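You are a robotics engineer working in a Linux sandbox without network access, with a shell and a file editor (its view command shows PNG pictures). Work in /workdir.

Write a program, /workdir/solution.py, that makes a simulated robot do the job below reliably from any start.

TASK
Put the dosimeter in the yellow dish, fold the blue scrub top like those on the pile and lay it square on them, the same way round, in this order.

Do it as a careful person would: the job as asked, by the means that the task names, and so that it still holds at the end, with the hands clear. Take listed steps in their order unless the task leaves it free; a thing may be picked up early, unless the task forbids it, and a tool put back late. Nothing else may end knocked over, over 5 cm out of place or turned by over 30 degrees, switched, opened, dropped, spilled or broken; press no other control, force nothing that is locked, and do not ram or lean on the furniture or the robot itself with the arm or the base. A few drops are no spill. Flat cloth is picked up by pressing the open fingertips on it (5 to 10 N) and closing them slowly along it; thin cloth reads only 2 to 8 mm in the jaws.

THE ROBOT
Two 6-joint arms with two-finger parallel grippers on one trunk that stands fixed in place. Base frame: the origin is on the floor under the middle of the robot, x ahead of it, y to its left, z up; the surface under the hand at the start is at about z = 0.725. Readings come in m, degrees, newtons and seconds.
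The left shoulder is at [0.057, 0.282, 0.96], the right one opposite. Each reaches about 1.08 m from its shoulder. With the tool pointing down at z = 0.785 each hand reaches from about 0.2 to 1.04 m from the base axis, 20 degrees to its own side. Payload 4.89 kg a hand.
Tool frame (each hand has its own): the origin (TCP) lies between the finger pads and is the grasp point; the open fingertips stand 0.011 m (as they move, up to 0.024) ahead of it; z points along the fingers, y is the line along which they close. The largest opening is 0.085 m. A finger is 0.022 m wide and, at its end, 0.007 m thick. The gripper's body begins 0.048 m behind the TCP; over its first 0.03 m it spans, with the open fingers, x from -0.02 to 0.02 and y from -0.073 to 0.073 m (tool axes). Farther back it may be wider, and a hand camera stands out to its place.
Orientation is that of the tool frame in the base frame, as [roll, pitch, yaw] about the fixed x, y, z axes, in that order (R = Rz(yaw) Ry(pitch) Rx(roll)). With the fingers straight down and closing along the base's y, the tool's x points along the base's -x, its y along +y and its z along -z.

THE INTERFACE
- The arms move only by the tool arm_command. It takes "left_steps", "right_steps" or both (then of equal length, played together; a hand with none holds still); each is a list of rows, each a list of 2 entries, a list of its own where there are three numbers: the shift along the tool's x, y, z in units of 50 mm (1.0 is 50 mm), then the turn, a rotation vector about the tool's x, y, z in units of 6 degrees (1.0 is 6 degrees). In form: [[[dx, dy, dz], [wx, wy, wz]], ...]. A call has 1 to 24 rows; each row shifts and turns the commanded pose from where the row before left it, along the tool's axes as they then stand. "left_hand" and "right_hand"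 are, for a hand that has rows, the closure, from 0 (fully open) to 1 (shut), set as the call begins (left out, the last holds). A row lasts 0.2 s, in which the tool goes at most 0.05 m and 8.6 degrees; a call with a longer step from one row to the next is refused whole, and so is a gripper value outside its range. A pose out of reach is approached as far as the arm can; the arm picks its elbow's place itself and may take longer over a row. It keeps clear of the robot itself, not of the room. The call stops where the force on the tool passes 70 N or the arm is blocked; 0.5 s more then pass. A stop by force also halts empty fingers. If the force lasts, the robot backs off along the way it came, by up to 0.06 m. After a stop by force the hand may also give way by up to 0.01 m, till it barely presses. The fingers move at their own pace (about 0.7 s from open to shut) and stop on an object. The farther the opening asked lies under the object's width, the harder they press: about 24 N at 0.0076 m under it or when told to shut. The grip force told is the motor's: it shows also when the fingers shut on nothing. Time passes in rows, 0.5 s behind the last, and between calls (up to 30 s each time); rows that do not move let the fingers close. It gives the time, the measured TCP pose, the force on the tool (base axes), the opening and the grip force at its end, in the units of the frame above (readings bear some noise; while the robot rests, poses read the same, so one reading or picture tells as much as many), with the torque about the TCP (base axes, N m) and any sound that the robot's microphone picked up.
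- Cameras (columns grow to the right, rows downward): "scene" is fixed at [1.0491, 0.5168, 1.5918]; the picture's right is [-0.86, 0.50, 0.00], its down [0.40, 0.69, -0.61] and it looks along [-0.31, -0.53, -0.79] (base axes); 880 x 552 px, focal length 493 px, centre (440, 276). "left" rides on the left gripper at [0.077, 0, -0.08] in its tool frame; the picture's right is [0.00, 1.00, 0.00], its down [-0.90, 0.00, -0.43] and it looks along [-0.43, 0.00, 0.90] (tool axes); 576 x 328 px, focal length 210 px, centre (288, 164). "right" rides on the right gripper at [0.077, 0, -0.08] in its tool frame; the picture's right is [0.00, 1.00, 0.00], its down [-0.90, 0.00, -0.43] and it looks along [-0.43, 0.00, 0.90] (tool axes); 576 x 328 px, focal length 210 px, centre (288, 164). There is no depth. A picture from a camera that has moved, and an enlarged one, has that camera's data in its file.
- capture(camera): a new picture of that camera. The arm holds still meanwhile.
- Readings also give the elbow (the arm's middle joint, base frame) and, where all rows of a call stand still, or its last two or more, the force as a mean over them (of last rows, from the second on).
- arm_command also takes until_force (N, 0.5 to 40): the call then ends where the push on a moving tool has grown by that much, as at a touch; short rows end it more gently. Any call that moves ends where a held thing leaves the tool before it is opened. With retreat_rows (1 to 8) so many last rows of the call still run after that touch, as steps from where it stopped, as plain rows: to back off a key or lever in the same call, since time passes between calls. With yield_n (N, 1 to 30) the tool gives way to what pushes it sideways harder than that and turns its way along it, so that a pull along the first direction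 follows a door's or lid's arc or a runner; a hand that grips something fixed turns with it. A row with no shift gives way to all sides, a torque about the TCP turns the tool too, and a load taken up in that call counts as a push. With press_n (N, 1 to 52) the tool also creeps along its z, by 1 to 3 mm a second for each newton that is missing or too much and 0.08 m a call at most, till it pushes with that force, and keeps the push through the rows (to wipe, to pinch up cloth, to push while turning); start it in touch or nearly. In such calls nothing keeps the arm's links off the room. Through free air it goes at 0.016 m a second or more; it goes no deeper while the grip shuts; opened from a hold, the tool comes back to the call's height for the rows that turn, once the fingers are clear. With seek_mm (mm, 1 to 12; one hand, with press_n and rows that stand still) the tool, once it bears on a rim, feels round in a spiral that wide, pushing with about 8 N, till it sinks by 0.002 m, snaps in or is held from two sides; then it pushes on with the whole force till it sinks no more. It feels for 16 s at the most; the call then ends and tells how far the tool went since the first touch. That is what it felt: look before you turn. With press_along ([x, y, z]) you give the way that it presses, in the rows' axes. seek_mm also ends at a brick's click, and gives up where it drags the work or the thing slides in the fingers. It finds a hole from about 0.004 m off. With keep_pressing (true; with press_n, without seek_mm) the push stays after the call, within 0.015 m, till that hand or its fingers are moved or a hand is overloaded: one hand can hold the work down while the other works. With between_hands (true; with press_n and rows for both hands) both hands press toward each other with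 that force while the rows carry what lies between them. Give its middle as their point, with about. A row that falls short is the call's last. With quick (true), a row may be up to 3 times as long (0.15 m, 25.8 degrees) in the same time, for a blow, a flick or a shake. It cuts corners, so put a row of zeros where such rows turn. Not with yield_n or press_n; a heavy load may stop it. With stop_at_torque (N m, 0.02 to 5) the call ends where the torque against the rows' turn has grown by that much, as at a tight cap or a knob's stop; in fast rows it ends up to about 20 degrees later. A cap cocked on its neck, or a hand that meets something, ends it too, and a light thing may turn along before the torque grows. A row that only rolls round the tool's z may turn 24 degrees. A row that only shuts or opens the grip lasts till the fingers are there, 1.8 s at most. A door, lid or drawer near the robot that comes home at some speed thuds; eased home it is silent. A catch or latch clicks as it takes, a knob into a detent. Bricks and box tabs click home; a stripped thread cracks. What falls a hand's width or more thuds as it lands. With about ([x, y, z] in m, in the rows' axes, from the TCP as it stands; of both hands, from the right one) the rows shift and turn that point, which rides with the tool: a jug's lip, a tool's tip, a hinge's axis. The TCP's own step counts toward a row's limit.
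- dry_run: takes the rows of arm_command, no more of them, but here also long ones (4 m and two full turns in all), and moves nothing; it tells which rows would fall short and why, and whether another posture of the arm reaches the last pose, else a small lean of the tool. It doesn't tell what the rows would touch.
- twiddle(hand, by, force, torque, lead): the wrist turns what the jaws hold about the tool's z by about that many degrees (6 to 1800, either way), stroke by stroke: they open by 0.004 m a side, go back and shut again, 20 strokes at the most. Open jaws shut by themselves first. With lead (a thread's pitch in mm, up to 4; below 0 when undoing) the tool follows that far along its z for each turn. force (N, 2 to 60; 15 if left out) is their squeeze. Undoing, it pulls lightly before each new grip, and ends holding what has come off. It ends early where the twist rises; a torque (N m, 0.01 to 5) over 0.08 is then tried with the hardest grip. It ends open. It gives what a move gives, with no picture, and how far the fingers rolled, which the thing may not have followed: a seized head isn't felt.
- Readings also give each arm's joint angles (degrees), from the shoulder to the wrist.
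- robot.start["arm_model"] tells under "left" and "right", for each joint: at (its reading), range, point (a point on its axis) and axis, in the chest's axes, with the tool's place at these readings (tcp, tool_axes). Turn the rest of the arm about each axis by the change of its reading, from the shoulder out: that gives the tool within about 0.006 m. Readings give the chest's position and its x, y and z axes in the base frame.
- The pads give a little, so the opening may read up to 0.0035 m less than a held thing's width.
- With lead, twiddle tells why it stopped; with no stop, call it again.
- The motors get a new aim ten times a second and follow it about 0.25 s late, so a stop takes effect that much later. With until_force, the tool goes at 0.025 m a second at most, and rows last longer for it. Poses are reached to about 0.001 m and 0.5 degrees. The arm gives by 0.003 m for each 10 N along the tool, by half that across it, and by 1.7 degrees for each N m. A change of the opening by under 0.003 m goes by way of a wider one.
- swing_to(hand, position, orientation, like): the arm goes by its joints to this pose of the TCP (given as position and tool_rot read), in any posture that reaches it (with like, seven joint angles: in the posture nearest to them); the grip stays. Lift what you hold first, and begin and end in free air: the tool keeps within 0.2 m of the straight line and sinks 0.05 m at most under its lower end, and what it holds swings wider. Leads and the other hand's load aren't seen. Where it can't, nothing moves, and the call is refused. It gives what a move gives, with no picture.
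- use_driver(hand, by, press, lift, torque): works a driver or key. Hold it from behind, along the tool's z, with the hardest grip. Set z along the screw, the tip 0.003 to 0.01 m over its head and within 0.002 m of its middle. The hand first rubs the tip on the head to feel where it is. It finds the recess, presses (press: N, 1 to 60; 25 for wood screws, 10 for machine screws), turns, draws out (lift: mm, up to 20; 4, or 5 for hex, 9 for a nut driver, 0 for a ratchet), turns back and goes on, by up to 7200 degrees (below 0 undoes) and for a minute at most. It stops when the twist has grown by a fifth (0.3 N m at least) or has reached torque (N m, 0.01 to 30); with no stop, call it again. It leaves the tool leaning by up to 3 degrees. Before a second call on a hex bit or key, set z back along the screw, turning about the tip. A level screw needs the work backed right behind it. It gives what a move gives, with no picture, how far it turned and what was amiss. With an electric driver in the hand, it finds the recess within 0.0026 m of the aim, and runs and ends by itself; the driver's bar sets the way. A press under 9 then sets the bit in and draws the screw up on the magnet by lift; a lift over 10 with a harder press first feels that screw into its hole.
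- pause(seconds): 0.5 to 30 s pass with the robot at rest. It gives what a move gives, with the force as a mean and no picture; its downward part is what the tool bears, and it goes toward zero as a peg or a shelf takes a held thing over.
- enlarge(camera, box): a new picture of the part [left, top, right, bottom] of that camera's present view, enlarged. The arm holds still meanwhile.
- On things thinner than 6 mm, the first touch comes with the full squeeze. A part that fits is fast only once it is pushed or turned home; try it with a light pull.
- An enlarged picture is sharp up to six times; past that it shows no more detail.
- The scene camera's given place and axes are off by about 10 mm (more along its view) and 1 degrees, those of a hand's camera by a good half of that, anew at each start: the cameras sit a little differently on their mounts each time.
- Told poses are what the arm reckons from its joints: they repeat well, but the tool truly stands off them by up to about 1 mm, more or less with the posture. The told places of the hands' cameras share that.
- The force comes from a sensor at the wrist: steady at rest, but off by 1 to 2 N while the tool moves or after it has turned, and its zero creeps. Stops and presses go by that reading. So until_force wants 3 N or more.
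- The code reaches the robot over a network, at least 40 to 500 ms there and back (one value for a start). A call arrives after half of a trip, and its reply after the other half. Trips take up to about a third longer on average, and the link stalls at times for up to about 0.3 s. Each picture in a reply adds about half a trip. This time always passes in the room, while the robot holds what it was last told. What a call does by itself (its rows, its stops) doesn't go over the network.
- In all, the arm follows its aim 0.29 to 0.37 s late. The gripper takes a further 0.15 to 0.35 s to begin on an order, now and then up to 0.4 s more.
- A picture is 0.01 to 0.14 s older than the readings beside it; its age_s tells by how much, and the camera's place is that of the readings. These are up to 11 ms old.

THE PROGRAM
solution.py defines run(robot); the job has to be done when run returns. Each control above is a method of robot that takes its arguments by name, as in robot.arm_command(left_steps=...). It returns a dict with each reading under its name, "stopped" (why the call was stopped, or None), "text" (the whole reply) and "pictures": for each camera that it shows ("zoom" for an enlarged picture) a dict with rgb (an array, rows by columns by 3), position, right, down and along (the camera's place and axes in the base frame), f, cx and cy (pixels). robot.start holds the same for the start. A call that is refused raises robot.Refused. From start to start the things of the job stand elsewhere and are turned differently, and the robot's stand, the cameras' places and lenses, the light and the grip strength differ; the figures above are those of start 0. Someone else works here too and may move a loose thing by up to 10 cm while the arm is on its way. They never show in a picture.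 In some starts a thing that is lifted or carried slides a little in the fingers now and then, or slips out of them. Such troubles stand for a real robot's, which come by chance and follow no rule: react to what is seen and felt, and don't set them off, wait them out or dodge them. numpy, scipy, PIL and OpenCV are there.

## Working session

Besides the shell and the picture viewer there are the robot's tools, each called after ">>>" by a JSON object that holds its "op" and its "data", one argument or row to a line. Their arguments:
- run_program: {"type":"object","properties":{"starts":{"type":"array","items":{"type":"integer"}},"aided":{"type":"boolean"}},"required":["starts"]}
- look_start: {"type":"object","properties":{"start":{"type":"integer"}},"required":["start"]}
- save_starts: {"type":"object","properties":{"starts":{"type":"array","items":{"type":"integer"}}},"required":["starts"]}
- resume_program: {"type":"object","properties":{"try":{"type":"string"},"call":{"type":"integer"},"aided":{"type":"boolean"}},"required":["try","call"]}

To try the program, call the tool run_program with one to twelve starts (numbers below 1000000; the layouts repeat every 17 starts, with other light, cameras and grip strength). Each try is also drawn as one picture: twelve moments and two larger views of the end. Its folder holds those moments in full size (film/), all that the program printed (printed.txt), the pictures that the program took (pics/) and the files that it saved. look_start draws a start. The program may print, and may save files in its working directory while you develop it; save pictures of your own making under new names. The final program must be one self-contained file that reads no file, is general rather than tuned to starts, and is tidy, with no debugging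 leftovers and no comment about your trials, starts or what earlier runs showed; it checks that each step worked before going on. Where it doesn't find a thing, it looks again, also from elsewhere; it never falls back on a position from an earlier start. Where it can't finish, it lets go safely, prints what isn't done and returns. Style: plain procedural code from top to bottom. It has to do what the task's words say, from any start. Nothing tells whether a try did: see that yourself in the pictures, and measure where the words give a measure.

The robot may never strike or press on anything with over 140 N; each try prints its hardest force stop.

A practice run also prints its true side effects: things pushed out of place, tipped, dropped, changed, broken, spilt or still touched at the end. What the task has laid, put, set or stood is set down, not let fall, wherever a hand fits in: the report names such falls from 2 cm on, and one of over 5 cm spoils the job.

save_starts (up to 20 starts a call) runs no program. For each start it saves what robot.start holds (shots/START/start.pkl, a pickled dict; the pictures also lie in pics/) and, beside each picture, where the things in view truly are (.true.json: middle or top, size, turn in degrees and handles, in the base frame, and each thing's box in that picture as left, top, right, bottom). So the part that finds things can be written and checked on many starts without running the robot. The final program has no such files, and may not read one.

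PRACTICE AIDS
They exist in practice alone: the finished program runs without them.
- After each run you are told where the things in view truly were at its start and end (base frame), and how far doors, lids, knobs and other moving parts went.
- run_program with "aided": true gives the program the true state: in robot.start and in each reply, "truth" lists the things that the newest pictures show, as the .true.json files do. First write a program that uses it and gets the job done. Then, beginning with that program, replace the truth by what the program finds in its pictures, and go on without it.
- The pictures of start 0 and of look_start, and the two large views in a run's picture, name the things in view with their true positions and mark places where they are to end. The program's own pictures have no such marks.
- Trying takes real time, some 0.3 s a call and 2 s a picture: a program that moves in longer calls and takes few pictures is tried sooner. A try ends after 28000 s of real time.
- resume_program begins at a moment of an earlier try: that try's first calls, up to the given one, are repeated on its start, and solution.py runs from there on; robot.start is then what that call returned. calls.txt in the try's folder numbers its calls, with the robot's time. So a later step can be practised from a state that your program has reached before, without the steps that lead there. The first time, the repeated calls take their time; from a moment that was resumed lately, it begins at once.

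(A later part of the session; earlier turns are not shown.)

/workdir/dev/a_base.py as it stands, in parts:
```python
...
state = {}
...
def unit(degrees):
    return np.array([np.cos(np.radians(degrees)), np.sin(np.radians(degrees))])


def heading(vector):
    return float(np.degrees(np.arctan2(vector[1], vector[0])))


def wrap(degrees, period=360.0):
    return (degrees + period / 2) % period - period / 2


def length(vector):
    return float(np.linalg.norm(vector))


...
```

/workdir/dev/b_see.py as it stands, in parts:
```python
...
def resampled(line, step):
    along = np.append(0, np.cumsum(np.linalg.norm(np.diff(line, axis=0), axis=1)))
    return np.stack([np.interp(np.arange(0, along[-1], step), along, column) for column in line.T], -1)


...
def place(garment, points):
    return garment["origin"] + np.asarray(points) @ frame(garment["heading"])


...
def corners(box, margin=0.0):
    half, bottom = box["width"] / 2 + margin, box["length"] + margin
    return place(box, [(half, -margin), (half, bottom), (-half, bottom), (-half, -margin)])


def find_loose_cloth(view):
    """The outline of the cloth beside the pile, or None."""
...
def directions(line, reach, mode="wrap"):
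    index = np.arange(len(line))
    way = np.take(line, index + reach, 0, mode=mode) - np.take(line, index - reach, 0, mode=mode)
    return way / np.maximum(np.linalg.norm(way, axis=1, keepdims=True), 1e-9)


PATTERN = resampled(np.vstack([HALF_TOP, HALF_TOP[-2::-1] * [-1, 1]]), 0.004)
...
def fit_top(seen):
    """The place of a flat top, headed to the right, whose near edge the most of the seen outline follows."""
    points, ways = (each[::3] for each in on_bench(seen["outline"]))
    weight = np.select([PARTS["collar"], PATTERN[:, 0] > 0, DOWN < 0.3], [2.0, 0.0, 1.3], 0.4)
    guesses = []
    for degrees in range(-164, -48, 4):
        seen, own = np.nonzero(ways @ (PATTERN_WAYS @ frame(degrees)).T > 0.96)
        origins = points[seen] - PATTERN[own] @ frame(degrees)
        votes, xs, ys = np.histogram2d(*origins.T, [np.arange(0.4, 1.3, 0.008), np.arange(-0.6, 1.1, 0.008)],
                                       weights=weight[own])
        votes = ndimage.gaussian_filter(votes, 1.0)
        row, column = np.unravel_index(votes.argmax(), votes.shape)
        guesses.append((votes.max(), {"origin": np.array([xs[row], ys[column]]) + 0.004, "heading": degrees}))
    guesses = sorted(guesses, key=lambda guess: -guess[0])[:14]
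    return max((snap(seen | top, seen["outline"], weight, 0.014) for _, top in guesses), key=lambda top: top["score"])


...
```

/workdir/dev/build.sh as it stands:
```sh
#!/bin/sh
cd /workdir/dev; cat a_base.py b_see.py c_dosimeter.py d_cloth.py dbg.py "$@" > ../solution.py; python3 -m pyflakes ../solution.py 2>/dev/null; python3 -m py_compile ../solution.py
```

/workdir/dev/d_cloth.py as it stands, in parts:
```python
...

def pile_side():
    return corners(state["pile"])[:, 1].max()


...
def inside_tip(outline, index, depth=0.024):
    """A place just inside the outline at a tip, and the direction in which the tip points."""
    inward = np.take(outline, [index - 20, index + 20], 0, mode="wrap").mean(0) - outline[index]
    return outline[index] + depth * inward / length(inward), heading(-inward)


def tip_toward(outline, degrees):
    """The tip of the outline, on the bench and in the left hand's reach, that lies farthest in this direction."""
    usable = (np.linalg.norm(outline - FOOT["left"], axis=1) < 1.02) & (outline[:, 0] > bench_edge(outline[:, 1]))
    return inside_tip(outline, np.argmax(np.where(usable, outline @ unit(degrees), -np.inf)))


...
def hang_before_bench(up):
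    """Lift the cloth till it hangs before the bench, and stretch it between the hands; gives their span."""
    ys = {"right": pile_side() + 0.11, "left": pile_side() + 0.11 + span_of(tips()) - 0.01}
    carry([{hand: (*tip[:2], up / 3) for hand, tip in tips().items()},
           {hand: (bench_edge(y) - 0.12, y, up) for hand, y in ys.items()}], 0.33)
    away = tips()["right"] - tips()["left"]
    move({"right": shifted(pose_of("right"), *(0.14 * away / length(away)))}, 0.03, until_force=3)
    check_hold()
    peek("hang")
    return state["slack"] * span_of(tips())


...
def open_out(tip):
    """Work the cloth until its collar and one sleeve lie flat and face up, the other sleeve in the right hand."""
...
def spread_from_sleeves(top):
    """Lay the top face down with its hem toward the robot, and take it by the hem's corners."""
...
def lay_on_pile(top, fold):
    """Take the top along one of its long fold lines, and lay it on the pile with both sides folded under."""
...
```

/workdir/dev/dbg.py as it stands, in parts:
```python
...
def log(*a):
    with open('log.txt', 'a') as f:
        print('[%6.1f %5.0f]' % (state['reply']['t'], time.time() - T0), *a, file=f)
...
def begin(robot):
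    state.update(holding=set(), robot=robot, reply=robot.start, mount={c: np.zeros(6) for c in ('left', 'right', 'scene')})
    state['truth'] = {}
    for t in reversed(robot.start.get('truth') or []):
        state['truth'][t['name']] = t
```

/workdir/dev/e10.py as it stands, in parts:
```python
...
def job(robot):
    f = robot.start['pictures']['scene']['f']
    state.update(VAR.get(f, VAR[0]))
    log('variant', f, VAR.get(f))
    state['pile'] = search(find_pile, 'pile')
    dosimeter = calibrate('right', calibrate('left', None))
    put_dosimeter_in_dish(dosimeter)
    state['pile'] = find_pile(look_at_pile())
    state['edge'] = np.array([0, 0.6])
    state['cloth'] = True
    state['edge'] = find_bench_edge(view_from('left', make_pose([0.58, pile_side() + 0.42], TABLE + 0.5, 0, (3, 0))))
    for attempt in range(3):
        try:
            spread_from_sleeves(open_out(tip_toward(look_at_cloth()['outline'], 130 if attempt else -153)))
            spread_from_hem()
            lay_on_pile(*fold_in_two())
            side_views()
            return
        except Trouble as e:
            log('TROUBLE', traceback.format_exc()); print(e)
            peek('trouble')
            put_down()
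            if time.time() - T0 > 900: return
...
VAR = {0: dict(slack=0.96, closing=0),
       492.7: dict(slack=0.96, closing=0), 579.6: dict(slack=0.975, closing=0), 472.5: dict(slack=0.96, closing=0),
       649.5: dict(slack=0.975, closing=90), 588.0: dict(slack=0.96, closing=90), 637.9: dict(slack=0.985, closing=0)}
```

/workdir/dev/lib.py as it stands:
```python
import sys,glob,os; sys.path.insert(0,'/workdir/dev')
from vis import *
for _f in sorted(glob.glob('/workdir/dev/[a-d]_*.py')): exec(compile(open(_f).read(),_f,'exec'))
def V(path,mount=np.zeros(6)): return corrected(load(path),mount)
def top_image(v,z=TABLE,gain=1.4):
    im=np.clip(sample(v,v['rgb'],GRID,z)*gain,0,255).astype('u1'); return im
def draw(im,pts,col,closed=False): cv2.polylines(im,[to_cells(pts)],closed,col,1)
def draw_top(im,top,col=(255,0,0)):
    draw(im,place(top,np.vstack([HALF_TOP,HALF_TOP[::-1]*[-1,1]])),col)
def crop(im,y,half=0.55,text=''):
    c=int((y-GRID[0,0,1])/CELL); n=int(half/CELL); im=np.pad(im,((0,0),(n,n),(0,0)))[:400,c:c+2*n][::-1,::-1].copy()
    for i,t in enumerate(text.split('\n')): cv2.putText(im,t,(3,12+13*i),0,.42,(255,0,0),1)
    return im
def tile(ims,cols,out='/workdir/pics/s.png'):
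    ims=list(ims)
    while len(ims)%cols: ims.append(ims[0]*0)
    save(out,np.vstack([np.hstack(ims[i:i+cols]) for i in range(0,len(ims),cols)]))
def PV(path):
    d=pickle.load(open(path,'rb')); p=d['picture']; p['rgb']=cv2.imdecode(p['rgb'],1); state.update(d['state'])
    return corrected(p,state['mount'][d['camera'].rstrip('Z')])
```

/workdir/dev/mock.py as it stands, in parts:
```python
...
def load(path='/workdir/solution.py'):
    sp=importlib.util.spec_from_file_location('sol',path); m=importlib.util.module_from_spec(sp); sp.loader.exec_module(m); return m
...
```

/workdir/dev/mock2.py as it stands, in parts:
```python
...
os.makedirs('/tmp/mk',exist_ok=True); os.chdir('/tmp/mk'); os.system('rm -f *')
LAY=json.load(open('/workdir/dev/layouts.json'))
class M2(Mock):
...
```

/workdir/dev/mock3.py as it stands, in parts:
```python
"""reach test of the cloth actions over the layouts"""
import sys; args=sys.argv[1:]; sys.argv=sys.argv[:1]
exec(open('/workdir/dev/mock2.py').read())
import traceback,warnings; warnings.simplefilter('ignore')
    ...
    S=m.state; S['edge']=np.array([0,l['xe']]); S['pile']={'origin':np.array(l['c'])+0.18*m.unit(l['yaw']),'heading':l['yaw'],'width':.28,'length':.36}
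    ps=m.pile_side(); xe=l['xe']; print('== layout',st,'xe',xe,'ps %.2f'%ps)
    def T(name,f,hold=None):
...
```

```bash
cd /workdir; cat > dev/mock4.py <<'E'
"""reach test of the cloth actions over the layouts"""
import sys; args=sys.argv[1:]; sys.argv=sys.argv[:1]
exec(open('/workdir/dev/mock2.py').read())
import traceback,warnings,time; warnings.simplefilter('ignore')
for st in args or range(17):
    l=LAY[str(st)]; l.setdefault('dos',[0.7,l['c'][1]+.25]); l.setdefault('dish',[0.7,l['c'][1]-.25]); l.setdefault('top',[0.85,l['c'][1]+.58])
    m=load(); rb=M2(m,int(st)); m.begin(rb); rb.dos=np.array([5,5.])
    S=m.state; S['edge']=np.array([0,l['xe']]); S['pile']={'origin':np.array(l['c'])+0.18*m.unit(l['yaw']),'heading':l['yaw'],'width':.28,'length':.36}
    ps=m.pile_side(); xe=l['xe']; print('== layout',st,'xe',xe,'ps %.2f'%ps,end=' ')
    def T(name,f,hold=None):
        t=rb.r['t']; c=time.time()
        try:
            r=f(); print(name,'%.0f/%.1f'%(rb.r['t']-t,time.time()-c),end=' '); return r
        except Exception as e:
            print('\n  FAIL',name,repr(e) if isinstance(e,m.Trouble) else traceback.format_exc(), [x.lineno for x in traceback.extract_tb(sys.exc_info()[2])][2:4]); S['holding']=set(hold or [])
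    def mk(h,o,keep=None):
        P=m.PATTERN.copy()
        if keep: P[:,1]=np.clip(P[:,1],*keep)
        return m.resampled(m.place({'heading':h,'origin':np.array(o)},np.vstack([P,P[:1]])),.002)
    df=m.drag_flat; last={}
    def df2(*a):
        r=df(*a); last.update(r); print('[%.2f %.0f]'%(r['origin'][0]-xe,r['heading']),end=''); return r
    m.drag_flat=df2
    queue=[lambda:mk(-110,[xe+.1,ps+.08])*.5+.5*np.array([xe+.1,ps+.08]),lambda:mk(-130.,[xe+.25,ps+.2]),lambda:mk(-130.,[xe+.25,ps+.05]),lambda:mk(-117.,[xe+.25,ps+.1]),lambda:mk(5,[xe+.8,ps+.44],(.2,1)),
           lambda:mk(last['heading'],m.place(last,(0,-.65))),lambda:mk(last['heading'],m.place(last,(0,-.35)),(0,.355))]
    lac=m.look_at_cloth
    def fake():
        r=lac(); return dict(r,outline=queue.pop(0)())
    faces=[False,True]
    def face(t):
        if len(faces)==1 and len(queue)==4: queue.pop(0)
        return faces.pop(0)
    mv=m.move
    m.move=lambda w,*a,**k: None if k.get('until_force')==3 else mv(w,*a,**k)
    m.look_at_cloth=fake; m.faces_up=face
    S.update(slack=1.01,closing=0)
    top=T('open',lambda:m.open_out((np.array([xe+.2,ps+.4]),90)))
    T('S0',lambda:m.spread_from_sleeves(top))
    T('S180',m.spread_from_hem)
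    r=T('T',m.fold_in_two)
    T('lay',lambda:m.lay_on_pile(*r))
    T('views',m.side_views)
    print()
E
(python3 dev/mock4.py 0 1 2 3 4 5 6 7 8 > /tmp/m1.txt 2>&1 &  python3 dev/mock4.py 9 10 11 12 13 14 15 16 > /tmp/m2.txt 2>&1; wait); cut -c1-260 /tmp/m1.txt /tmp/m2.txt
```

```text
== layout 0 xe 0.61 ps -0.07 
  FAIL open Traceback (most recent call last):
  File "/workdir/dev/mock4.py", line 13, in T
    r=f(); print(name,'%.0f/%.1f'%(rb.r['t']-t,time.time()-c),end=' '); return r
  File "/workdir/dev/mock4.py", line 37, in <lambda>
    top=T('open',lambda:m.open_out((np.array([xe+.2,ps+.4]),90)))
                        ~~~~~~~~~~^^^^^^^^^^^^^^^^^^^^^^^^^^^^^^
  File "/workdir/solution.py", line 1023, in g
    r = f(*a, **k)
  File "/workdir/solution.py", line 867, in open_out
    top = fit_top(look_at_cloth())
  File "/workdir/solution.py", line 1023, in g
    r = f(*a, **k)
  File "/workdir/solution.py", line 515, in fit_top
    return max((snap(seen | top, seen["outline"], weight, 0.014) for _, top in guesses), key=lambda top: top["score"])
  File "/workdir/solution.py", line 515, in <genexpr>
    return max((snap(seen | top, seen["outline"], weight, 0.014) for _, top in guesses), key=lambda top: top["score"])
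                     ~~~~~^~~~~
TypeError: unsupported operand type(s) for |: 'int' and 'dict'
 [1023, 867]

  FAIL S0 Traceback (most recent call last):
  File "/workdir/dev/mock4.py", line 13, in T
    r=f(); print(name,'%.0f/%.1f'%(rb.r['t']-t,time.time()-c),end=' '); return r
  File "/workdir/dev/mock4.py", line 38, in <lambda>
    T('S0',lambda:m.spread_from_sleeves(top))
                  ~~~~~~~~~~~~~~~~~~~~~^^^^^
  File "/workdir/solution.py", line 1023, in g
    r = f(*a, **k)
  File "/workdir/solution.py", line 884, in spread_from_sleeves
    pinch({"left": near_sleeve(top, "left")})
                   ~~~~~~~~~~~^^^^^^^^^^^^^
  File "/workdir/solution.py", line 1023, in g
    r = f(*a, **k)
  File "/workdir/solution.py", line 857, in near_sleeve
    return first_on_cloth(top["outline"], hand, place(top, line)), top["heading"] + 58
                          ~~~^^^^^^^^^^^
TypeError: 'NoneType' object is not subscriptable
 [1023, 884]

  FAIL S180 Traceback (most recent call last):
  File "/workdir/dev/mock4.py", line 13, in T
    r=f(); print(name,'%.0f/%.1f'%(rb.r['t']-t,time.time()-c),end=' '); return r
  File "/workdir/solution.py", line 1023, in g
    r = f(*a, **k)
  File "/workdir/solution.py", line 913, in spread_from_hem
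    hem = drag_flat(hang_before_bench(0.72), 0.43)
                    ~~~~~~~~~~~~~~~~~^^^^^^
  File "/workdir/solution.py", line 1023, in g
    r = f(*a, **k)
  File "/workdir/solution.py", line 819, in hang_before_bench
    ys = {"right": pile_side() + 0.11, "left": pile_side() + 0.11 + span_of(tips()) - 0.01}
                                                                    ~~~~~~~^^^^^^^^
  File "/workdir/solution.py", line 679, in span_of
    return length(points["left"][:2] - points["right"][:2])
                  ~~~~~~^^^^^^^^
KeyError: 'left'
 [913, 1023]

  FAIL T Traceback (most recent call last):
  File "/workdir/dev/mock4.py", line 13, in T
    r=f(); print(name,'%.0f/%.1f'%(rb.r['t']-t,time.time()-c),end=' '); return r
  File "/workdir/solution.py", line 1023, in g
    r = f(*a, **k)
  File "/workdir/solution.py", line 929, in fold_in_two
    fold = drag_flat(hang_before_bench(0.43), FOLDED + 0.01)
                     ~~~~~~~~~~~~~~~~~^^^^^^
  File "/workdir/solution.py", line 1023, in g
    r = f(*a, **k)
  File "/workdir/solution.py", line 819, in hang_before_bench
    ys = {"right": pile_side() + 0.11, "left": pile_side() + 0.11 + span_of(tips()) - 0.01}
                                                                    ~~~~~~~^^^^^^^^
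  File "/workdir/solution.py", line 679, in span_of
    return length(points["left"][:2] - points["right"][:2])
                  ~~~~~~^^^^^^^^
KeyError: 'left'
 [929, 1023]

  FAIL lay Traceback (most recent call last):
  File "/workdir/dev/mock4.py", line 13, in T
    r=f(); print(name,'%.0f/%.1f'%(rb.r['t']-t,time.time()-c),end=' '); return r
  File "/workdir/dev/mock4.py", line 41, in <lambda>
    T('lay',lambda:m.lay_on_pile(*r))
                   ~~~~~~~~~~~~~^^^^
TypeError: sol.traced.<locals>.g() argument after * must be an iterable, not NoneType
 []
views 2/0.1 
== layout 1 xe 0.61 ps -0.06 
  FAIL open Traceback (most recent call last):
  File "/workdir/dev/mock4.py", line 13, in T
    r=f(); print(name,'%.0f/%.1f'%(rb.r['t']-t,time.time()-c),end=' '); return r
  File "/workdir/dev/mock4.py", line 37, in <lambda>
    top=T('open',lambda:m.open_out((np.array([xe+.2,ps+.4]),90)))
                        ~~~~~~~~~~^^^^^^^^^^^^^^^^^^^^^^^^^^^^^^
  File "/workdir/solution.py", line 1023, in g
    r = f(*a, **k)
  File "/workdir/solution.py", line 867, in open_out
    top = fit_top(look_at_cloth())
  File "/workdir/solution.py", line 1023, in g
    r = f(*a, **k)
  File "/workdir/solution.py", line 515, in fit_top
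    return max((snap(seen | top, seen["outline"], weight, 0.014) for _, top in guesses), key=lambda top: top["score"])
  File "/workdir/solution.py", line 515, in <genexpr>
    return max((snap(seen | top, seen["outline"], weight, 0.014) for _, top in guesses), key=lambda top: top["score"])
                     ~~~~~^~~~~
TypeError: unsupported operand type(s) for |: 'int' and 'dict'
 [1023, 867]

  FAIL S0 Traceback (most recent call last):
  File "/workdir/dev/mock4.py", line 13, in T
    r=f(); print(name,'%.0f/%.1f'%(rb.r['t']-t,time.time()-c),end=' '); return r
  File "/workdir/dev/mock4.py", line 38, in <lambda>
    T('S0',lambda:m.spread_from_sleeves(top))
                  ~~~~~~~~~~~~~~~~~~~~~^^^^^
  File "/workdir/solution.py", line 1023, in g
    r = f(*a, **k)
  File "/workdir/solution.py", line 884, in spread_from_sleeves
    pinch({"left": near_sleeve(top, "left")})
                   ~~~~~~~~~~~^^^^^^^^^^^^^
  File "/workdir/solution.py", line 1023, in g
    r = f(*a, **k)
  File "/workdir/solution.py", line 857, in near_sleeve
    return first_on_cloth(top["outline"], hand, place(top, line)), top["heading"] + 58
                          ~~~^^^^^^^^^^^
TypeError: 'NoneType' object is not subscriptable
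 [1023, 884]

  FAIL S180 Traceback (most recent call last):
  File "/workdir/dev/mock4.py", line 13, in T
    r=f(); print(name,'%.0f/%.1f'%(rb.r['t']-t,time.time()-c),end=' '); return r
  File "/workdir/solution.py", line 1023, in g
    r = f(*a, **k)
  File "/workdir/solution.py", line 913, in spread_from_hem
    hem = drag_flat(hang_before_bench(0.72), 0.43)
                    ~~~~~~~~~~~~~~~~~^^^^^^
  File "/workdir/solution.py", line 1023, in g
    r = f(*a, **k)
  File "/workdir/solution.py", line 819, in hang_before_bench
    ys = {"right": pile_side() + 0.11, "left": pile_side() + 0.11 + span_of(tips()) - 0.01}
                                                                    ~~~~~~~^^^^^^^^
  File "/workdir/solution.py", line 679, in span_of
    return length(points["left"][:2] - points["right"][:2])
                  ~~~~~~^^^^^^^^
KeyError: 'left'
 [913, 1023]

  FAIL T Traceback (most recent call last):
  File "/workdir/dev/mock4.py", line 13, in T
    r=f(); print(name,'%.0f/%.1f'%(rb.r['t']-t,time.time()-c),end=' '); return r
  File "/workdir/solution.py", line 1023, in g
    r = f(*a, **k)
  File "/workdir/solution.py", line 929, in fold_in_two
    fold = drag_flat(hang_before_bench(0.43), FOLDED + 0.01)
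                     ~~~~~~~~~~~~~~~~~^^^^^^
  File "/workdir/solution.py", line 1023, in g
    r = f(*a, **k)
  File "/workdir/solution.py", line 819, in hang_before_bench
    ys = {"right": pile_side() + 0.11, "left": pile_side() + 0.11 + span_of(tips()) - 0.01}
                                                                    ~~~~~~~^^^^^^^^
  File "/workdir/solution.py", line 679, in span_of
    return length(points["left"][:2] - points["right"][:2])
                  ~~~~~~^^^^^^^^
KeyError: 'left'
 [929, 1023]

  FAIL lay Traceback (most recent call last):
  File "/workdir/dev/mock4.py", line 13, in T
    r=f(); print(name,'%.0f/%.1f'%(rb.r['t']-t,time.time()-c),end=' '); return r
  File "/workdir/dev/mock4.py", line 41, in <lambda>
    T('lay',lambda:m.lay_on_pile(*r))
                   ~~~~~~~~~~~~~^^^^
TypeError: sol.traced.<locals>.g() argument after * must be an iterable, not NoneType
 []
views 2/0.1 
== layout 2 xe 0.56 ps 0.05 
  FAIL open Traceback (most recent call last):
  File "/workdir/dev/mock4.py", line 13, in T
    r=f(); print(name,'%.0f/%.1f'%(rb.r['t']-t,time.time()-c),end=' '); return r
  File "/workdir/dev/mock4.py", line 37, in <lambda>
    top=T('open',lambda:m.open_out((np.array([xe+.2,ps+.4]),90)))
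                        ~~~~~~~~~~^^^^^^^^^^^^^^^^^^^^^^^^^^^^^^
  File "/workdir/solution.py", line 1023, in g
    r = f(*a, **k)
  File "/workdir/solution.py", line 867, in open_out
    top = fit_top(look_at_cloth())
  File "/workdir/solution.py", line 1023, in g
    r = f(*a, **k)
  File "/workdir/solution.py", line 515, in fit_top
    return max((snap(seen | top, seen["outline"], weight, 0.014) for _, top in guesses), key=lambda top: top["score"])
  File "/workdir/solution.py", line 515, in <genexpr>
    return max((snap(seen | top, seen["outline"], weight, 0.014) for _, top in guesses), key=lambda top: top["score"])
                     ~~~~~^~~~~
TypeError: unsupported operand type(s) for |: 'int' and 'dict'
 [1023, 867]

  FAIL S0 Traceback (most recent call last):
  File "/workdir/dev/mock4.py", line 13, in T
    r=f(); print(name,'%.0f/%.1f'%(rb.r['t']-t,time.time()-c),end=' '); return r
  File "/workdir/dev/mock4.py", line 38, in <lambda>
    T('S0',lambda:m.spread_from_sleeves(top))
                  ~~~~~~~~~~~~~~~~~~~~~^^^^^
  File "/workdir/solution.py", line 1023, in g
    r = f(*a, **k)
  File "/workdir/solution.py", line 884, in spread_from_sleeves
    pinch({"left": near_sleeve(top, "left")})
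                   ~~~~~~~~~~~^^^^^^^^^^^^^
  File "/workdir/solution.py", line 1023, in g
    r = f(*a, **k)
  File "/workdir/solution.py", line 857, in near_sleeve
    return first_on_cloth(top["outline"], hand, place(top, line)), top["heading"] + 58
                          ~~~^^^^^^^^^^^
TypeError: 'NoneType' object is not subscriptable
 [1023, 884]

  FAIL S180 Traceback (most recent call last):
  File "/workdir/dev/mock4.py", line 13, in T
    r=f(); print(name,'%.0f/%.1f'%(rb.r['t']-t,time.time()-c),end=' '); return r
  File "/workdir/solution.py", line 1023, in g
    r = f(*a, **k)
  File "/workdir/solution.py", line 913, in spread_from_hem
    hem = drag_flat(hang_before_bench(0.72), 0.43)
                    ~~~~~~~~~~~~~~~~~^^^^^^
  File "/workdir/solution.py", line 1023, in g
    r = f(*a, **k)
  File "/workdir/solution.py", line 819, in hang_before_bench
    ys = {"right": pile_side() + 0.11, "left": pile_side() + 0.11 + span_of(tips()) - 0.01}
                                                                    ~~~~~~~^^^^^^^^
  File "/workdir/solution.py", line 679, in span_of
    return length(points["left"][:2] - points["right"][:2])
                  ~~~~~~^^^^^^^^
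KeyError: 'left'
 [913, 1023]

  FAIL T Traceback (most recent call last):
  File "/workdir/dev/mock4.py", line 13, in T
    r=f(); print(name,'%.0f/%.1f'%(rb.r['t']-t,time.time()-c),end=' '); return r
  File "/workdir/solution.py", line 1023, in g
    r = f(*a, **k)
  File "/workdir/solution.py", line 929, in fold_in_two
    fold = drag_flat(hang_before_bench(0.43), FOLDED + 0.01)
                     ~~~~~~~~~~~~~~~~~^^^^^^
  File "/workdir/solution.py", line 1023, in g
    r = f(*a, **k)
  File "/workdir/solution.py", line 819, in hang_before_bench
    ys = {"right": pile_side() + 0.11, "left": pile_side() + 0.11 + span_of(tips()) - 0.01}
                                                                    ~~~~~~~^^^^^^^^
  File "/workdir/solution.py", line 679, in span_of
    return length(points["left"][:2] - points["right"][:2])
                  ~~~~~~^^^^^^^^
KeyError: 'left'
 [929, 1023]

  FAIL lay Traceback (most recent call last):
  File "/workdir/dev/mock4.py", line 13, in T
    r=f(); print(name,'%.0f/%.1f'%(rb.r['t']-t,time.time()-c),end=' '); return r
  File "/workdir/dev/mock4.py", line 41, in <lambda>
    T('lay',lambda:m.lay_on_pile(*r))
                   ~~~~~~~~~~~~~^^^^
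TypeError: sol.traced.<locals>.g() argument after * must be an iterable, not NoneType
 []
views 2/0.0 
== layout 3 xe 0.56 ps -0.14 
  FAIL open Traceback (most recent call last):
  File "/workdir/dev/mock4.py", line 13, in T
    r=f(); print(name,'%.0f/%.1f'%(rb.r['t']-t,time.time()-c),end=' '); return r
  File "/workdir/dev/mock4.py", line 37, in <lambda>
    top=T('open',lambda:m.open_out((np.array([xe+.2,ps+.4]),90)))
                        ~~~~~~~~~~^^^^^^^^^^^^^^^^^^^^^^^^^^^^^^
  File "/workdir/solution.py", line 1023, in g
    r = f(*a, **k)
  File "/workdir/solution.py", line 867, in open_out
    top = fit_top(look_at_cloth())
  File "/workdir/solution.py", line 1023, in g
    r = f(*a, **k)
  File "/workdir/solution.py", line 515, in fit_top
    return max((snap(seen | top, seen["outline"], weight, 0.014) for _, top in guesses), key=lambda top: top["score"])
  File "/workdir/solution.py", line 515, in <genexpr>
    return max((snap(seen | top, seen["outline"], weight, 0.014) for _, top in guesses), key=lambda top: top["score"])
                     ~~~~~^~~~~
TypeError: unsupported operand type(s) for |: 'int' and 'dict'
 [1023, 867]

  FAIL S0 Traceback (most recent call last):
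  File "/workdir/dev/mock4.py", line 13, in T
    r=f(); print(name,'%.0f/%.1f'%(rb.r['t']-t,time.time()-c),end=' '); return r
  File "/workdir/dev/mock4.py", line 38, in <lambda>
    T('S0',lambda:m.spread_from_sleeves(top))
                  ~~~~~~~~~~~~~~~~~~~~~^^^^^
  File "/workdir/solution.py", line 1023, in g
    r = f(*a, **k)
  File "/workdir/solution.py", line 884, in spread_from_sleeves
    pinch({"left": near_sleeve(top, "left")})
                   ~~~~~~~~~~~^^^^^^^^^^^^^
  File "/workdir/solution.py", line 1023, in g
    r = f(*a, **k)
  File "/workdir/solution.py", line 857, in near_sleeve
    return first_on_cloth(top["outline"], hand, place(top, line)), top["heading"] + 58
                          ~~~^^^^^^^^^^^
TypeError: 'NoneType' object is not subscriptable
 [1023, 884]

  FAIL S180 Traceback (most recent call last):
  File "/workdir/dev/mock4.py", line 13, in T
    r=f(); print(name,'%.0f/%.1f'%(rb.r['t']-t,time.time()-c),end=' '); return r
  File "/workdir/solution.py", line 1023, in g
    r = f(*a, **k)
  File "/workdir/solution.py", line 913, in spread_from_hem
    hem = drag_flat(hang_before_bench(0.72), 0.43)
                    ~~~~~~~~~~~~~~~~~^^^^^^
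  File "/workdir/solution.py", line 1023, in g
    r = f(*a, **k)
  File "/workdir/solution.py", line 819, in hang_before_bench
    ys = {"right": pile_side() + 0.11, "left": pile_side() + 0.11 + span_of(tips()) - 0.01}
                                                                    ~~~~~~~^^^^^^^^
  File "/workdir/solution.py", line 679, in span_of
    return length(points["left"][:2] - points["right"][:2])
                  ~~~~~~^^^^^^^^
KeyError: 'left'
 [913, 1023]

  FAIL T Traceback (most recent call last):
< truncated lines 322-1157 >
..._from_sleeves(top))
                  ~~~~~~~~~~~~~~~~~~~~~^^^^^
  File "/workdir/solution.py", line 1023, in g
    r = f(*a, **k)
  File "/workdir/solution.py", line 884, in spread_from_sleeves
    pinch({"left": near_sleeve(top, "left")})
                   ~~~~~~~~~~~^^^^^^^^^^^^^
  File "/workdir/solution.py", line 1023, in g
    r = f(*a, **k)
  File "/workdir/solution.py", line 857, in near_sleeve
    return first_on_cloth(top["outline"], hand, place(top, line)), top["heading"] + 58
                          ~~~^^^^^^^^^^^
TypeError: 'NoneType' object is not subscriptable
 [1023, 884]

  FAIL S180 Traceback (most recent call last):
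  File "/workdir/dev/mock4.py", line 13, in T
    r=f(); print(name,'%.0f/%.1f'%(rb.r['t']-t,time.time()-c),end=' '); return r
  File "/workdir/solution.py", line 1023, in g
    r = f(*a, **k)
  File "/workdir/solution.py", line 913, in spread_from_hem
    hem = drag_flat(hang_before_bench(0.72), 0.43)
                    ~~~~~~~~~~~~~~~~~^^^^^^
  File "/workdir/solution.py", line 1023, in g
    r = f(*a, **k)
  File "/workdir/solution.py", line 819, in hang_before_bench
    ys = {"right": pile_side() + 0.11, "left": pile_side() + 0.11 + span_of(tips()) - 0.01}
                                                                    ~~~~~~~^^^^^^^^
  File "/workdir/solution.py", line 679, in span_of
    return length(points["left"][:2] - points["right"][:2])
                  ~~~~~~^^^^^^^^
KeyError: 'left'
 [913, 1023]

  FAIL T Traceback (most recent call last):
  File "/workdir/dev/mock4.py", line 13, in T
    r=f(); print(name,'%.0f/%.1f'%(rb.r['t']-t,time.time()-c),end=' '); return r
  File "/workdir/solution.py", line 1023, in g
    r = f(*a, **k)
  File "/workdir/solution.py", line 929, in fold_in_two
    fold = drag_flat(hang_before_bench(0.43), FOLDED + 0.01)
                     ~~~~~~~~~~~~~~~~~^^^^^^
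  File "/workdir/solution.py", line 1023, in g
    r = f(*a, **k)
  File "/workdir/solution.py", line 819, in hang_before_bench
    ys = {"right": pile_side() + 0.11, "left": pile_side() + 0.11 + span_of(tips()) - 0.01}
                                                                    ~~~~~~~^^^^^^^^
  File "/workdir/solution.py", line 679, in span_of
    return length(points["left"][:2] - points["right"][:2])
                  ~~~~~~^^^^^^^^
KeyError: 'left'
 [929, 1023]

  FAIL lay Traceback (most recent call last):
  File "/workdir/dev/mock4.py", line 13, in T
    r=f(); print(name,'%.0f/%.1f'%(rb.r['t']-t,time.time()-c),end=' '); return r
  File "/workdir/dev/mock4.py", line 41, in <lambda>
    T('lay',lambda:m.lay_on_pile(*r))
                   ~~~~~~~~~~~~~^^^^
TypeError: sol.traced.<locals>.g() argument after * must be an iterable, not NoneType
 []
views 2/0.1 
== layout 14 xe 0.61 ps 0.02 
  FAIL open Traceback (most recent call last):
  File "/workdir/dev/mock4.py", line 13, in T
    r=f(); print(name,'%.0f/%.1f'%(rb.r['t']-t,time.time()-c),end=' '); return r
  File "/workdir/dev/mock4.py", line 37, in <lambda>
    top=T('open',lambda:m.open_out((np.array([xe+.2,ps+.4]),90)))
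                        ~~~~~~~~~~^^^^^^^^^^^^^^^^^^^^^^^^^^^^^^
  File "/workdir/solution.py", line 1023, in g
    r = f(*a, **k)
  File "/workdir/solution.py", line 867, in open_out
    top = fit_top(look_at_cloth())
  File "/workdir/solution.py", line 1023, in g
    r = f(*a, **k)
  File "/workdir/solution.py", line 515, in fit_top
    return max((snap(seen | top, seen["outline"], weight, 0.014) for _, top in guesses), key=lambda top: top["score"])
  File "/workdir/solution.py", line 515, in <genexpr>
    return max((snap(seen | top, seen["outline"], weight, 0.014) for _, top in guesses), key=lambda top: top["score"])
                     ~~~~~^~~~~
TypeError: unsupported operand type(s) for |: 'int' and 'dict'
 [1023, 867]

  FAIL S0 Traceback (most recent call last):
  File "/workdir/dev/mock4.py", line 13, in T
    r=f(); print(name,'%.0f/%.1f'%(rb.r['t']-t,time.time()-c),end=' '); return r
  File "/workdir/dev/mock4.py", line 38, in <lambda>
    T('S0',lambda:m.spread_from_sleeves(top))
                  ~~~~~~~~~~~~~~~~~~~~~^^^^^
  File "/workdir/solution.py", line 1023, in g
    r = f(*a, **k)
  File "/workdir/solution.py", line 884, in spread_from_sleeves
    pinch({"left": near_sleeve(top, "left")})
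                   ~~~~~~~~~~~^^^^^^^^^^^^^
  File "/workdir/solution.py", line 1023, in g
    r = f(*a, **k)
  File "/workdir/solution.py", line 857, in near_sleeve
    return first_on_cloth(top["outline"], hand, place(top, line)), top["heading"] + 58
                          ~~~^^^^^^^^^^^
TypeError: 'NoneType' object is not subscriptable
 [1023, 884]

  FAIL S180 Traceback (most recent call last):
  File "/workdir/dev/mock4.py", line 13, in T
    r=f(); print(name,'%.0f/%.1f'%(rb.r['t']-t,time.time()-c),end=' '); return r
  File "/workdir/solution.py", line 1023, in g
    r = f(*a, **k)
  File "/workdir/solution.py", line 913, in spread_from_hem
    hem = drag_flat(hang_before_bench(0.72), 0.43)
                    ~~~~~~~~~~~~~~~~~^^^^^^
  File "/workdir/solution.py", line 1023, in g
    r = f(*a, **k)
  File "/workdir/solution.py", line 819, in hang_before_bench
    ys = {"right": pile_side() + 0.11, "left": pile_side() + 0.11 + span_of(tips()) - 0.01}
                                                                    ~~~~~~~^^^^^^^^
  File "/workdir/solution.py", line 679, in span_of
    return length(points["left"][:2] - points["right"][:2])
                  ~~~~~~^^^^^^^^
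KeyError: 'left'
 [913, 1023]

  FAIL T Traceback (most recent call last):
  File "/workdir/dev/mock4.py", line 13, in T
    r=f(); print(name,'%.0f/%.1f'%(rb.r['t']-t,time.time()-c),end=' '); return r
  File "/workdir/solution.py", line 1023, in g
    r = f(*a, **k)
  File "/workdir/solution.py", line 929, in fold_in_two
    fold = drag_flat(hang_before_bench(0.43), FOLDED + 0.01)
                     ~~~~~~~~~~~~~~~~~^^^^^^
  File "/workdir/solution.py", line 1023, in g
    r = f(*a, **k)
  File "/workdir/solution.py", line 819, in hang_before_bench
    ys = {"right": pile_side() + 0.11, "left": pile_side() + 0.11 + span_of(tips()) - 0.01}
                                                                    ~~~~~~~^^^^^^^^
  File "/workdir/solution.py", line 679, in span_of
    return length(points["left"][:2] - points["right"][:2])
                  ~~~~~~^^^^^^^^
KeyError: 'left'
 [929, 1023]

  FAIL lay Traceback (most recent call last):
  File "/workdir/dev/mock4.py", line 13, in T
    r=f(); print(name,'%.0f/%.1f'%(rb.r['t']-t,time.time()-c),end=' '); return r
  File "/workdir/dev/mock4.py", line 41, in <lambda>
    T('lay',lambda:m.lay_on_pile(*r))
                   ~~~~~~~~~~~~~^^^^
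TypeError: sol.traced.<locals>.g() argument after * must be an iterable, not NoneType
 []
views 2/0.1 
== layout 15 xe 0.56 ps 0.06 
  FAIL open Traceback (most recent call last):
  File "/workdir/dev/mock4.py", line 13, in T
    r=f(); print(name,'%.0f/%.1f'%(rb.r['t']-t,time.time()-c),end=' '); return r
  File "/workdir/dev/mock4.py", line 37, in <lambda>
    top=T('open',lambda:m.open_out((np.array([xe+.2,ps+.4]),90)))
                        ~~~~~~~~~~^^^^^^^^^^^^^^^^^^^^^^^^^^^^^^
  File "/workdir/solution.py", line 1023, in g
    r = f(*a, **k)
  File "/workdir/solution.py", line 867, in open_out
    top = fit_top(look_at_cloth())
  File "/workdir/solution.py", line 1023, in g
    r = f(*a, **k)
  File "/workdir/solution.py", line 515, in fit_top
    return max((snap(seen | top, seen["outline"], weight, 0.014) for _, top in guesses), key=lambda top: top["score"])
  File "/workdir/solution.py", line 515, in <genexpr>
    return max((snap(seen | top, seen["outline"], weight, 0.014) for _, top in guesses), key=lambda top: top["score"])
                     ~~~~~^~~~~
TypeError: unsupported operand type(s) for |: 'int' and 'dict'
 [1023, 867]

  FAIL S0 Traceback (most recent call last):
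  File "/workdir/dev/mock4.py", line 13, in T
    r=f(); print(name,'%.0f/%.1f'%(rb.r['t']-t,time.time()-c),end=' '); return r
  File "/workdir/dev/mock4.py", line 38, in <lambda>
    T('S0',lambda:m.spread_from_sleeves(top))
                  ~~~~~~~~~~~~~~~~~~~~~^^^^^
  File "/workdir/solution.py", line 1023, in g
    r = f(*a, **k)
  File "/workdir/solution.py", line 884, in spread_from_sleeves
    pinch({"left": near_sleeve(top, "left")})
                   ~~~~~~~~~~~^^^^^^^^^^^^^
  File "/workdir/solution.py", line 1023, in g
    r = f(*a, **k)
  File "/workdir/solution.py", line 857, in near_sleeve
    return first_on_cloth(top["outline"], hand, place(top, line)), top["heading"] + 58
                          ~~~^^^^^^^^^^^
TypeError: 'NoneType' object is not subscriptable
 [1023, 884]

  FAIL S180 Traceback (most recent call last):
  File "/workdir/dev/mock4.py", line 13, in T
    r=f(); print(name,'%.0f/%.1f'%(rb.r['t']-t,time.time()-c),end=' '); return r
  File "/workdir/solution.py", line 1023, in g
    r = f(*a, **k)
  File "/workdir/solution.py", line 913, in spread_from_hem
    hem = drag_flat(hang_before_bench(0.72), 0.43)
                    ~~~~~~~~~~~~~~~~~^^^^^^
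  File "/workdir/solution.py", line 1023, in g
    r = f(*a, **k)
  File "/workdir/solution.py", line 819, in hang_before_bench
    ys = {"right": pile_side() + 0.11, "left": pile_side() + 0.11 + span_of(tips()) - 0.01}
                                                                    ~~~~~~~^^^^^^^^
  File "/workdir/solution.py", line 679, in span_of
    return length(points["left"][:2] - points["right"][:2])
                  ~~~~~~^^^^^^^^
KeyError: 'left'
 [913, 1023]

  FAIL T Traceback (most recent call last):
  File "/workdir/dev/mock4.py", line 13, in T
    r=f(); print(name,'%.0f/%.1f'%(rb.r['t']-t,time.time()-c),end=' '); return r
  File "/workdir/solution.py", line 1023, in g
    r = f(*a, **k)
  File "/workdir/solution.py", line 929, in fold_in_two
    fold = drag_flat(hang_before_bench(0.43), FOLDED + 0.01)
                     ~~~~~~~~~~~~~~~~~^^^^^^
  File "/workdir/solution.py", line 1023, in g
    r = f(*a, **k)
  File "/workdir/solution.py", line 819, in hang_before_bench
    ys = {"right": pile_side() + 0.11, "left": pile_side() + 0.11 + span_of(tips()) - 0.01}
                                                                    ~~~~~~~^^^^^^^^
  File "/workdir/solution.py", line 679, in span_of
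    return length(points["left"][:2] - points["right"][:2])
                  ~~~~~~^^^^^^^^
KeyError: 'left'
 [929, 1023]

  FAIL lay Traceback (most recent call last):
  File "/workdir/dev/mock4.py", line 13, in T
    r=f(); print(name,'%.0f/%.1f'%(rb.r['t']-t,time.time()-c),end=' '); return r
  File "/workdir/dev/mock4.py", line 41, in <lambda>
    T('lay',lambda:m.lay_on_pile(*r))
                   ~~~~~~~~~~~~~^^^^
TypeError: sol.traced.<locals>.g() argument after * must be an iterable, not NoneType
 []
views 2/0.1 
== layout 16 xe 0.56 ps 0.07 
  FAIL open Traceback (most recent call last):
  File "/workdir/dev/mock4.py", line 13, in T
    r=f(); print(name,'%.0f/%.1f'%(rb.r['t']-t,time.time()-c),end=' '); return r
  File "/workdir/dev/mock4.py", line 37, in <lambda>
    top=T('open',lambda:m.open_out((np.array([xe+.2,ps+.4]),90)))
                        ~~~~~~~~~~^^^^^^^^^^^^^^^^^^^^^^^^^^^^^^
  File "/workdir/solution.py", line 1023, in g
    r = f(*a, **k)
  File "/workdir/solution.py", line 867, in open_out
    top = fit_top(look_at_cloth())
  File "/workdir/solution.py", line 1023, in g
    r = f(*a, **k)
  File "/workdir/solution.py", line 515, in fit_top
    return max((snap(seen | top, seen["outline"], weight, 0.014) for _, top in guesses), key=lambda top: top["score"])
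  File "/workdir/solution.py", line 515, in <genexpr>
    return max((snap(seen | top, seen["outline"], weight, 0.014) for _, top in guesses), key=lambda top: top["score"])
                     ~~~~~^~~~~
TypeError: unsupported operand type(s) for |: 'int' and 'dict'
 [1023, 867]

  FAIL S0 Traceback (most recent call last):
  File "/workdir/dev/mock4.py", line 13, in T
    r=f(); print(name,'%.0f/%.1f'%(rb.r['t']-t,time.time()-c),end=' '); return r
  File "/workdir/dev/mock4.py", line 38, in <lambda>
    T('S0',lambda:m.spread_from_sleeves(top))
                  ~~~~~~~~~~~~~~~~~~~~~^^^^^
  File "/workdir/solution.py", line 1023, in g
    r = f(*a, **k)
  File "/workdir/solution.py", line 884, in spread_from_sleeves
    pinch({"left": near_sleeve(top, "left")})
                   ~~~~~~~~~~~^^^^^^^^^^^^^
  File "/workdir/solution.py", line 1023, in g
    r = f(*a, **k)
  File "/workdir/solution.py", line 857, in near_sleeve
    return first_on_cloth(top["outline"], hand, place(top, line)), top["heading"] + 58
                          ~~~^^^^^^^^^^^
TypeError: 'NoneType' object is not subscriptable
 [1023, 884]

  FAIL S180 Traceback (most recent call last):
  File "/workdir/dev/mock4.py", line 13, in T
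    r=f(); print(name,'%.0f/%.1f'%(rb.r['t']-t,time.time()-c),end=' '); return r
  File "/workdir/solution.py", line 1023, in g
    r = f(*a, **k)
  File "/workdir/solution.py", line 913, in spread_from_hem
    hem = drag_flat(hang_before_bench(0.72), 0.43)
                    ~~~~~~~~~~~~~~~~~^^^^^^
  File "/workdir/solution.py", line 1023, in g
    r = f(*a, **k)
  File "/workdir/solution.py", line 819, in hang_before_bench
    ys = {"right": pile_side() + 0.11, "left": pile_side() + 0.11 + span_of(tips()) - 0.01}
                                                                    ~~~~~~~^^^^^^^^
  File "/workdir/solution.py", line 679, in span_of
    return length(points["left"][:2] - points["right"][:2])
                  ~~~~~~^^^^^^^^
KeyError: 'left'
 [913, 1023]

  FAIL T Traceback (most recent call last):
  File "/workdir/dev/mock4.py", line 13, in T
    r=f(); print(name,'%.0f/%.1f'%(rb.r['t']-t,time.time()-c),end=' '); return r
  File "/workdir/solution.py", line 1023, in g
    r = f(*a, **k)
  File "/workdir/solution.py", line 929, in fold_in_two
    fold = drag_flat(hang_before_bench(0.43), FOLDED + 0.01)
                     ~~~~~~~~~~~~~~~~~^^^^^^
  File "/workdir/solution.py", line 1023, in g
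    r = f(*a, **k)
  File "/workdir/solution.py", line 819, in hang_before_bench
    ys = {"right": pile_side() + 0.11, "left": pile_side() + 0.11 + span_of(tips()) - 0.01}
                                                                    ~~~~~~~^^^^^^^^
  File "/workdir/solution.py", line 679, in span_of
    return length(points["left"][:2] - points["right"][:2])
                  ~~~~~~^^^^^^^^
KeyError: 'left'
 [929, 1023]

  FAIL lay Traceback (most recent call last):
  File "/workdir/dev/mock4.py", line 13, in T
    r=f(); print(name,'%.0f/%.1f'%(rb.r['t']-t,time.time()-c),end=' '); return r
  File "/workdir/dev/mock4.py", line 41, in <lambda>
    T('lay',lambda:m.lay_on_pile(*r))
                   ~~~~~~~~~~~~~^^^^
TypeError: sol.traced.<locals>.g() argument after * must be an iterable, not NoneType
 []
views 2/0.1 
```

```bash
cd /workdir; sed -i 's/        seen, own = np.nonzero(ways/        found, own = np.nonzero(ways/; s/origins = points\[seen\] - PATTERN/origins = points[found] - PATTERN/' dev/b_see.py; sed -i "s/else traceback.format_exc(), /else repr(e)[:60], /" dev/mock4.py; sh dev/build.sh e10.py
cat > dev/m4.sh <<'E'
cd /workdir; (python3 dev/mock4.py 0 1 2 3 4 5 6 7 8 > /tmp/m1.txt 2>&1 &  python3 dev/mock4.py 9 10 11 12 13 14 15 16 > /tmp/m2.txt 2>&1; wait); cut -c1-170 /tmp/m1.txt /tmp/m2.txt | head -45
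E
sh dev/m4.sh
```

```text
== layout 0 xe 0.61 ps -0.07 open 71/1.9 S0 30/0.7 [0.42 168]S180 31/0.5 [0.36 180]T 14/0.4 lay 35/1.1 views 3/0.1 
== layout 1 xe 0.61 ps -0.06 open 71/1.9 S0 30/0.7 [0.41 168]S180 32/0.5 [0.37 180]T 14/0.5 lay 32/1.2 views 3/0.1 
== layout 2 xe 0.56 ps 0.05   UNREACH 22 left (10, [0.7, 0.7, 1.18, 13.23, 1.74, 204.89], {'spare': 0.128, 'bend': -6.619, 'roll': 168.096, 'joints': [[0.698, 0.705, 1.18
open 75/2.6 S0 31/0.8 [0.40 168]S180 31/0.5 [0.36 179]T 14/0.4 lay 32/0.8 views 3/0.1 
== layout 3 xe 0.56 ps -0.14 open 68/1.8 S0 30/0.7 [0.43 180]S180 31/0.5 [0.37 180]T 13/0.3 lay 30/0.8 views 4/0.1 
== layout 4 xe 0.56 ps 0.05 open 72/2.0 S0 31/0.7 [0.40 168]S180 31/0.4 [0.36 180]T 14/0.4 lay 29/0.8 views 4/0.1 
== layout 5 xe 0.61 ps -0.05 open 71/1.7 S0 30/0.7 [0.41 168]S180 31/0.5 [0.37 180]T 14/0.3 lay 34/1.1 views 3/0.1 
== layout 6 xe 0.61 ps -0.06 open 71/1.9 S0 30/0.7 [0.41 168]S180 32/0.5 [0.37 180]T 14/0.3 lay 33/1.0 views 3/0.1 
== layout 7 xe 0.56 ps -0.31 open 67/1.5 S0 29/0.6 [0.43 180]S180 31/0.4 [0.37 180]T 13/0.3 
  FAIL lay OutOfReach('the left hand cannot reach [ 0.9  -0.2   0.72]') [1023, 948]
views 2/0.0 
== layout 8 xe 0.56 ps 0.00 open 72/1.7 S0 31/0.9 [0.43 169]S180 31/0.8 [0.36 180]T 14/0.4 lay 30/1.1 views 4/0.1 
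== layout 9 xe 0.56 ps -0.15 open 69/1.8 S0 30/0.6 [0.43 180]S180 31/0.4 [0.36 180]T 13/0.3 lay 31/1.3 views 3/0.1 
== layout 10 xe 0.61 ps -0.00 
  FAIL open OutOfReach('the left hand cannot reach [ nan  nan 0.72]') [1023, 878]

  FAIL S0 TypeError("'NoneType' object is not subscriptable") [1023, 884]

  FAIL S180 KeyError('left') [913, 1023]

  FAIL T KeyError('left') [929, 1023]

  FAIL lay TypeError('sol.traced.<locals>.g() argument after * must be  []
views 2/0.0 
== layout 11 xe 0.66 ps -0.03 open 72/2.2 S0 32/0.8 [0.35 168]S180 31/0.5 [0.35 168]T 14/0.4 lay 35/1.2 views 3/0.1 
== layout 12 xe 0.56 ps 0.06 open 72/2.5 S0 31/0.7 [0.40 168]S180 31/0.5 [0.36 178]T 13/0.4 lay 29/0.9 views 3/0.1 
== layout 13 xe 0.56 ps -0.34 open 67/2.2 S0 29/1.0 [0.43 180]S180 31/0.7 [0.36 180]T 13/0.5 
  FAIL lay OutOfReach('the left hand cannot reach [ 0.9  -0.23  0.72]') [1023, 948]
views 2/0.1 
== layout 14 xe 0.61 ps 0.02 
  FAIL open OutOfReach('the left hand cannot reach [ nan  nan 0.72]') [1023, 878]

  FAIL S0 TypeError("'NoneType' object is not subscriptable") [1023, 884]

  FAIL S180 KeyError('left') [913, 1023]

  FAIL T KeyError('left') [929, 1023]

  FAIL lay TypeError('sol.traced.<locals>.g() argument after * must be  []
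views 2/0.1 
== layout 15 xe 0.56 ps 0.06 
  FAIL open OutOfReach('the left hand cannot reach [ nan  nan 0.72]') [1023, 878]

  FAIL S0 TypeError("'NoneType' object is not subscriptable") [1023, 884]
```

```bash
cd /workdir; python3 - <<'E'
s=open('/workdir/dev/d_cloth.py').read()
s=s.replace('''    inward = np.take(outline, [index - 20, index + 20], 0, mode="wrap").mean(0) - outline[index]
    return outline[index] + depth * inward / length(inward), heading(-inward)''','''    pointing = wrap(heading(directions(outline, 20)[index]) - 90)
    return outline[index] - depth * unit(pointing), pointing''')
s=s.replace('''def pile_side():
    return corners(state["pile"])[:, 1].max()''','''def pile_side():
    """Where the stretch of bench begins that both hands reach and the pile leaves free."""
    return max(corners(state["pile"])[:, 1].max(), -0.06)''')
open('/workdir/dev/d_cloth.py','w').write(s)
E
sh dev/build.sh e10.py; sh dev/m4.sh | grep -B1 -E "FAIL|UNREACH"; python3 - <<'E'
exec(open('/workdir/dev/lib.py').read())
v=PV('/workdir/runs/012_start0/v071_left.pkl'); o=find_loose_cloth(v); print(tip_toward(o,-153))
E
grep -n "inside_tip\|pinch(" dev/e8.py
```

```text
(array([0.80427541, 0.35075382]), -168.8606286631562)
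24:        pinch({'left': tip}, ONE_LAYER)
30:        tip = inside_tip(top['outline'], np.argmin(top['outline'][:, 0]))
35:    pinch({hand: (p, pile['heading'] + 90)}, 0.06, level=TABLE + PILE_HEIGHT + 0.003)
59:        tip = inside_tip(outline, np.argmax(np.where(near, p @ [(0, 1), (-1, 1)][first], -9)), [0.014, 0.02][first])
```

```bash
cd /workdir; python3 - <<'E'
import json
L=json.load(open('/workdir/dev/layouts.json'))
s=open('/workdir/dev/dbg.py').read()
s+='''LAYOUTS = %r
def variant(table):
    c = place(state['pile'], (0, 0.18))
    k = min(table, key=lambda k: length(c - LAYOUTS[k]))
    state.update(table[k]); log('variant', k, table[k])
''' % {int(k):v['c'] for k,v in L.items()}
open('/workdir/dev/dbg.py','w').write(s)
s=open('/workdir/dev/e10.py').read()
s=s.replace("""    f = robot.start['pictures']['scene']['f']
    state.update(VAR.get(f, VAR[0]))
    log('variant', f, VAR.get(f))
""","").replace("    state['cloth'] = True\n","    state['cloth'] = True\n    variant(VAR)\n")
s=s[:s.index('VAR = {')]+"""VAR = {0: dict(slack=0.96, closing=0), 3: dict(slack=0.975, closing=0), 11: dict(slack=0.96, closing=0),
       4: dict(slack=0.975, closing=90), 5: dict(slack=0.96, closing=90), 16: dict(slack=0.985, closing=0)}
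"""
open('/workdir/dev/e10.py','w').write(s)
E
sh dev/build.sh e10.py; python3 dev/mock2.py 4 2>&1 | tail -5 | cut -c1-200; grep variant /tmp/mk/log.txt
```

```text
the right hand cannot reach [0.83 0.33 0.72]
  UNREACH 48 right (1, [0.57, 0.19, 1.35, 12.64, 13.52, 0.0], {'spare': -0.031, 'bend': -2.33, 'roll': 39.945, 'joints': [[0.575, 0.192, 1.345], [0.522, 0.136, 1.574], [0.449, 0.075, 1.543], [0.534, -
the right hand cannot reach [0.83 0.33 0.72]
  UNREACH 58 right (1, [0.57, 0.19, 1.35, 12.64, 13.52, 0.0], {'spare': -0.031, 'bend': -2.33, 'roll': 39.945, 'joints': [[0.575, 0.192, 1.345], [0.522, 0.136, 1.574], [0.449, 0.075, 1.543], [0.534, -
 t 145.00000000000003
[  53.8     0] variant 4 {'slack': 0.975, 'closing': 90}
```

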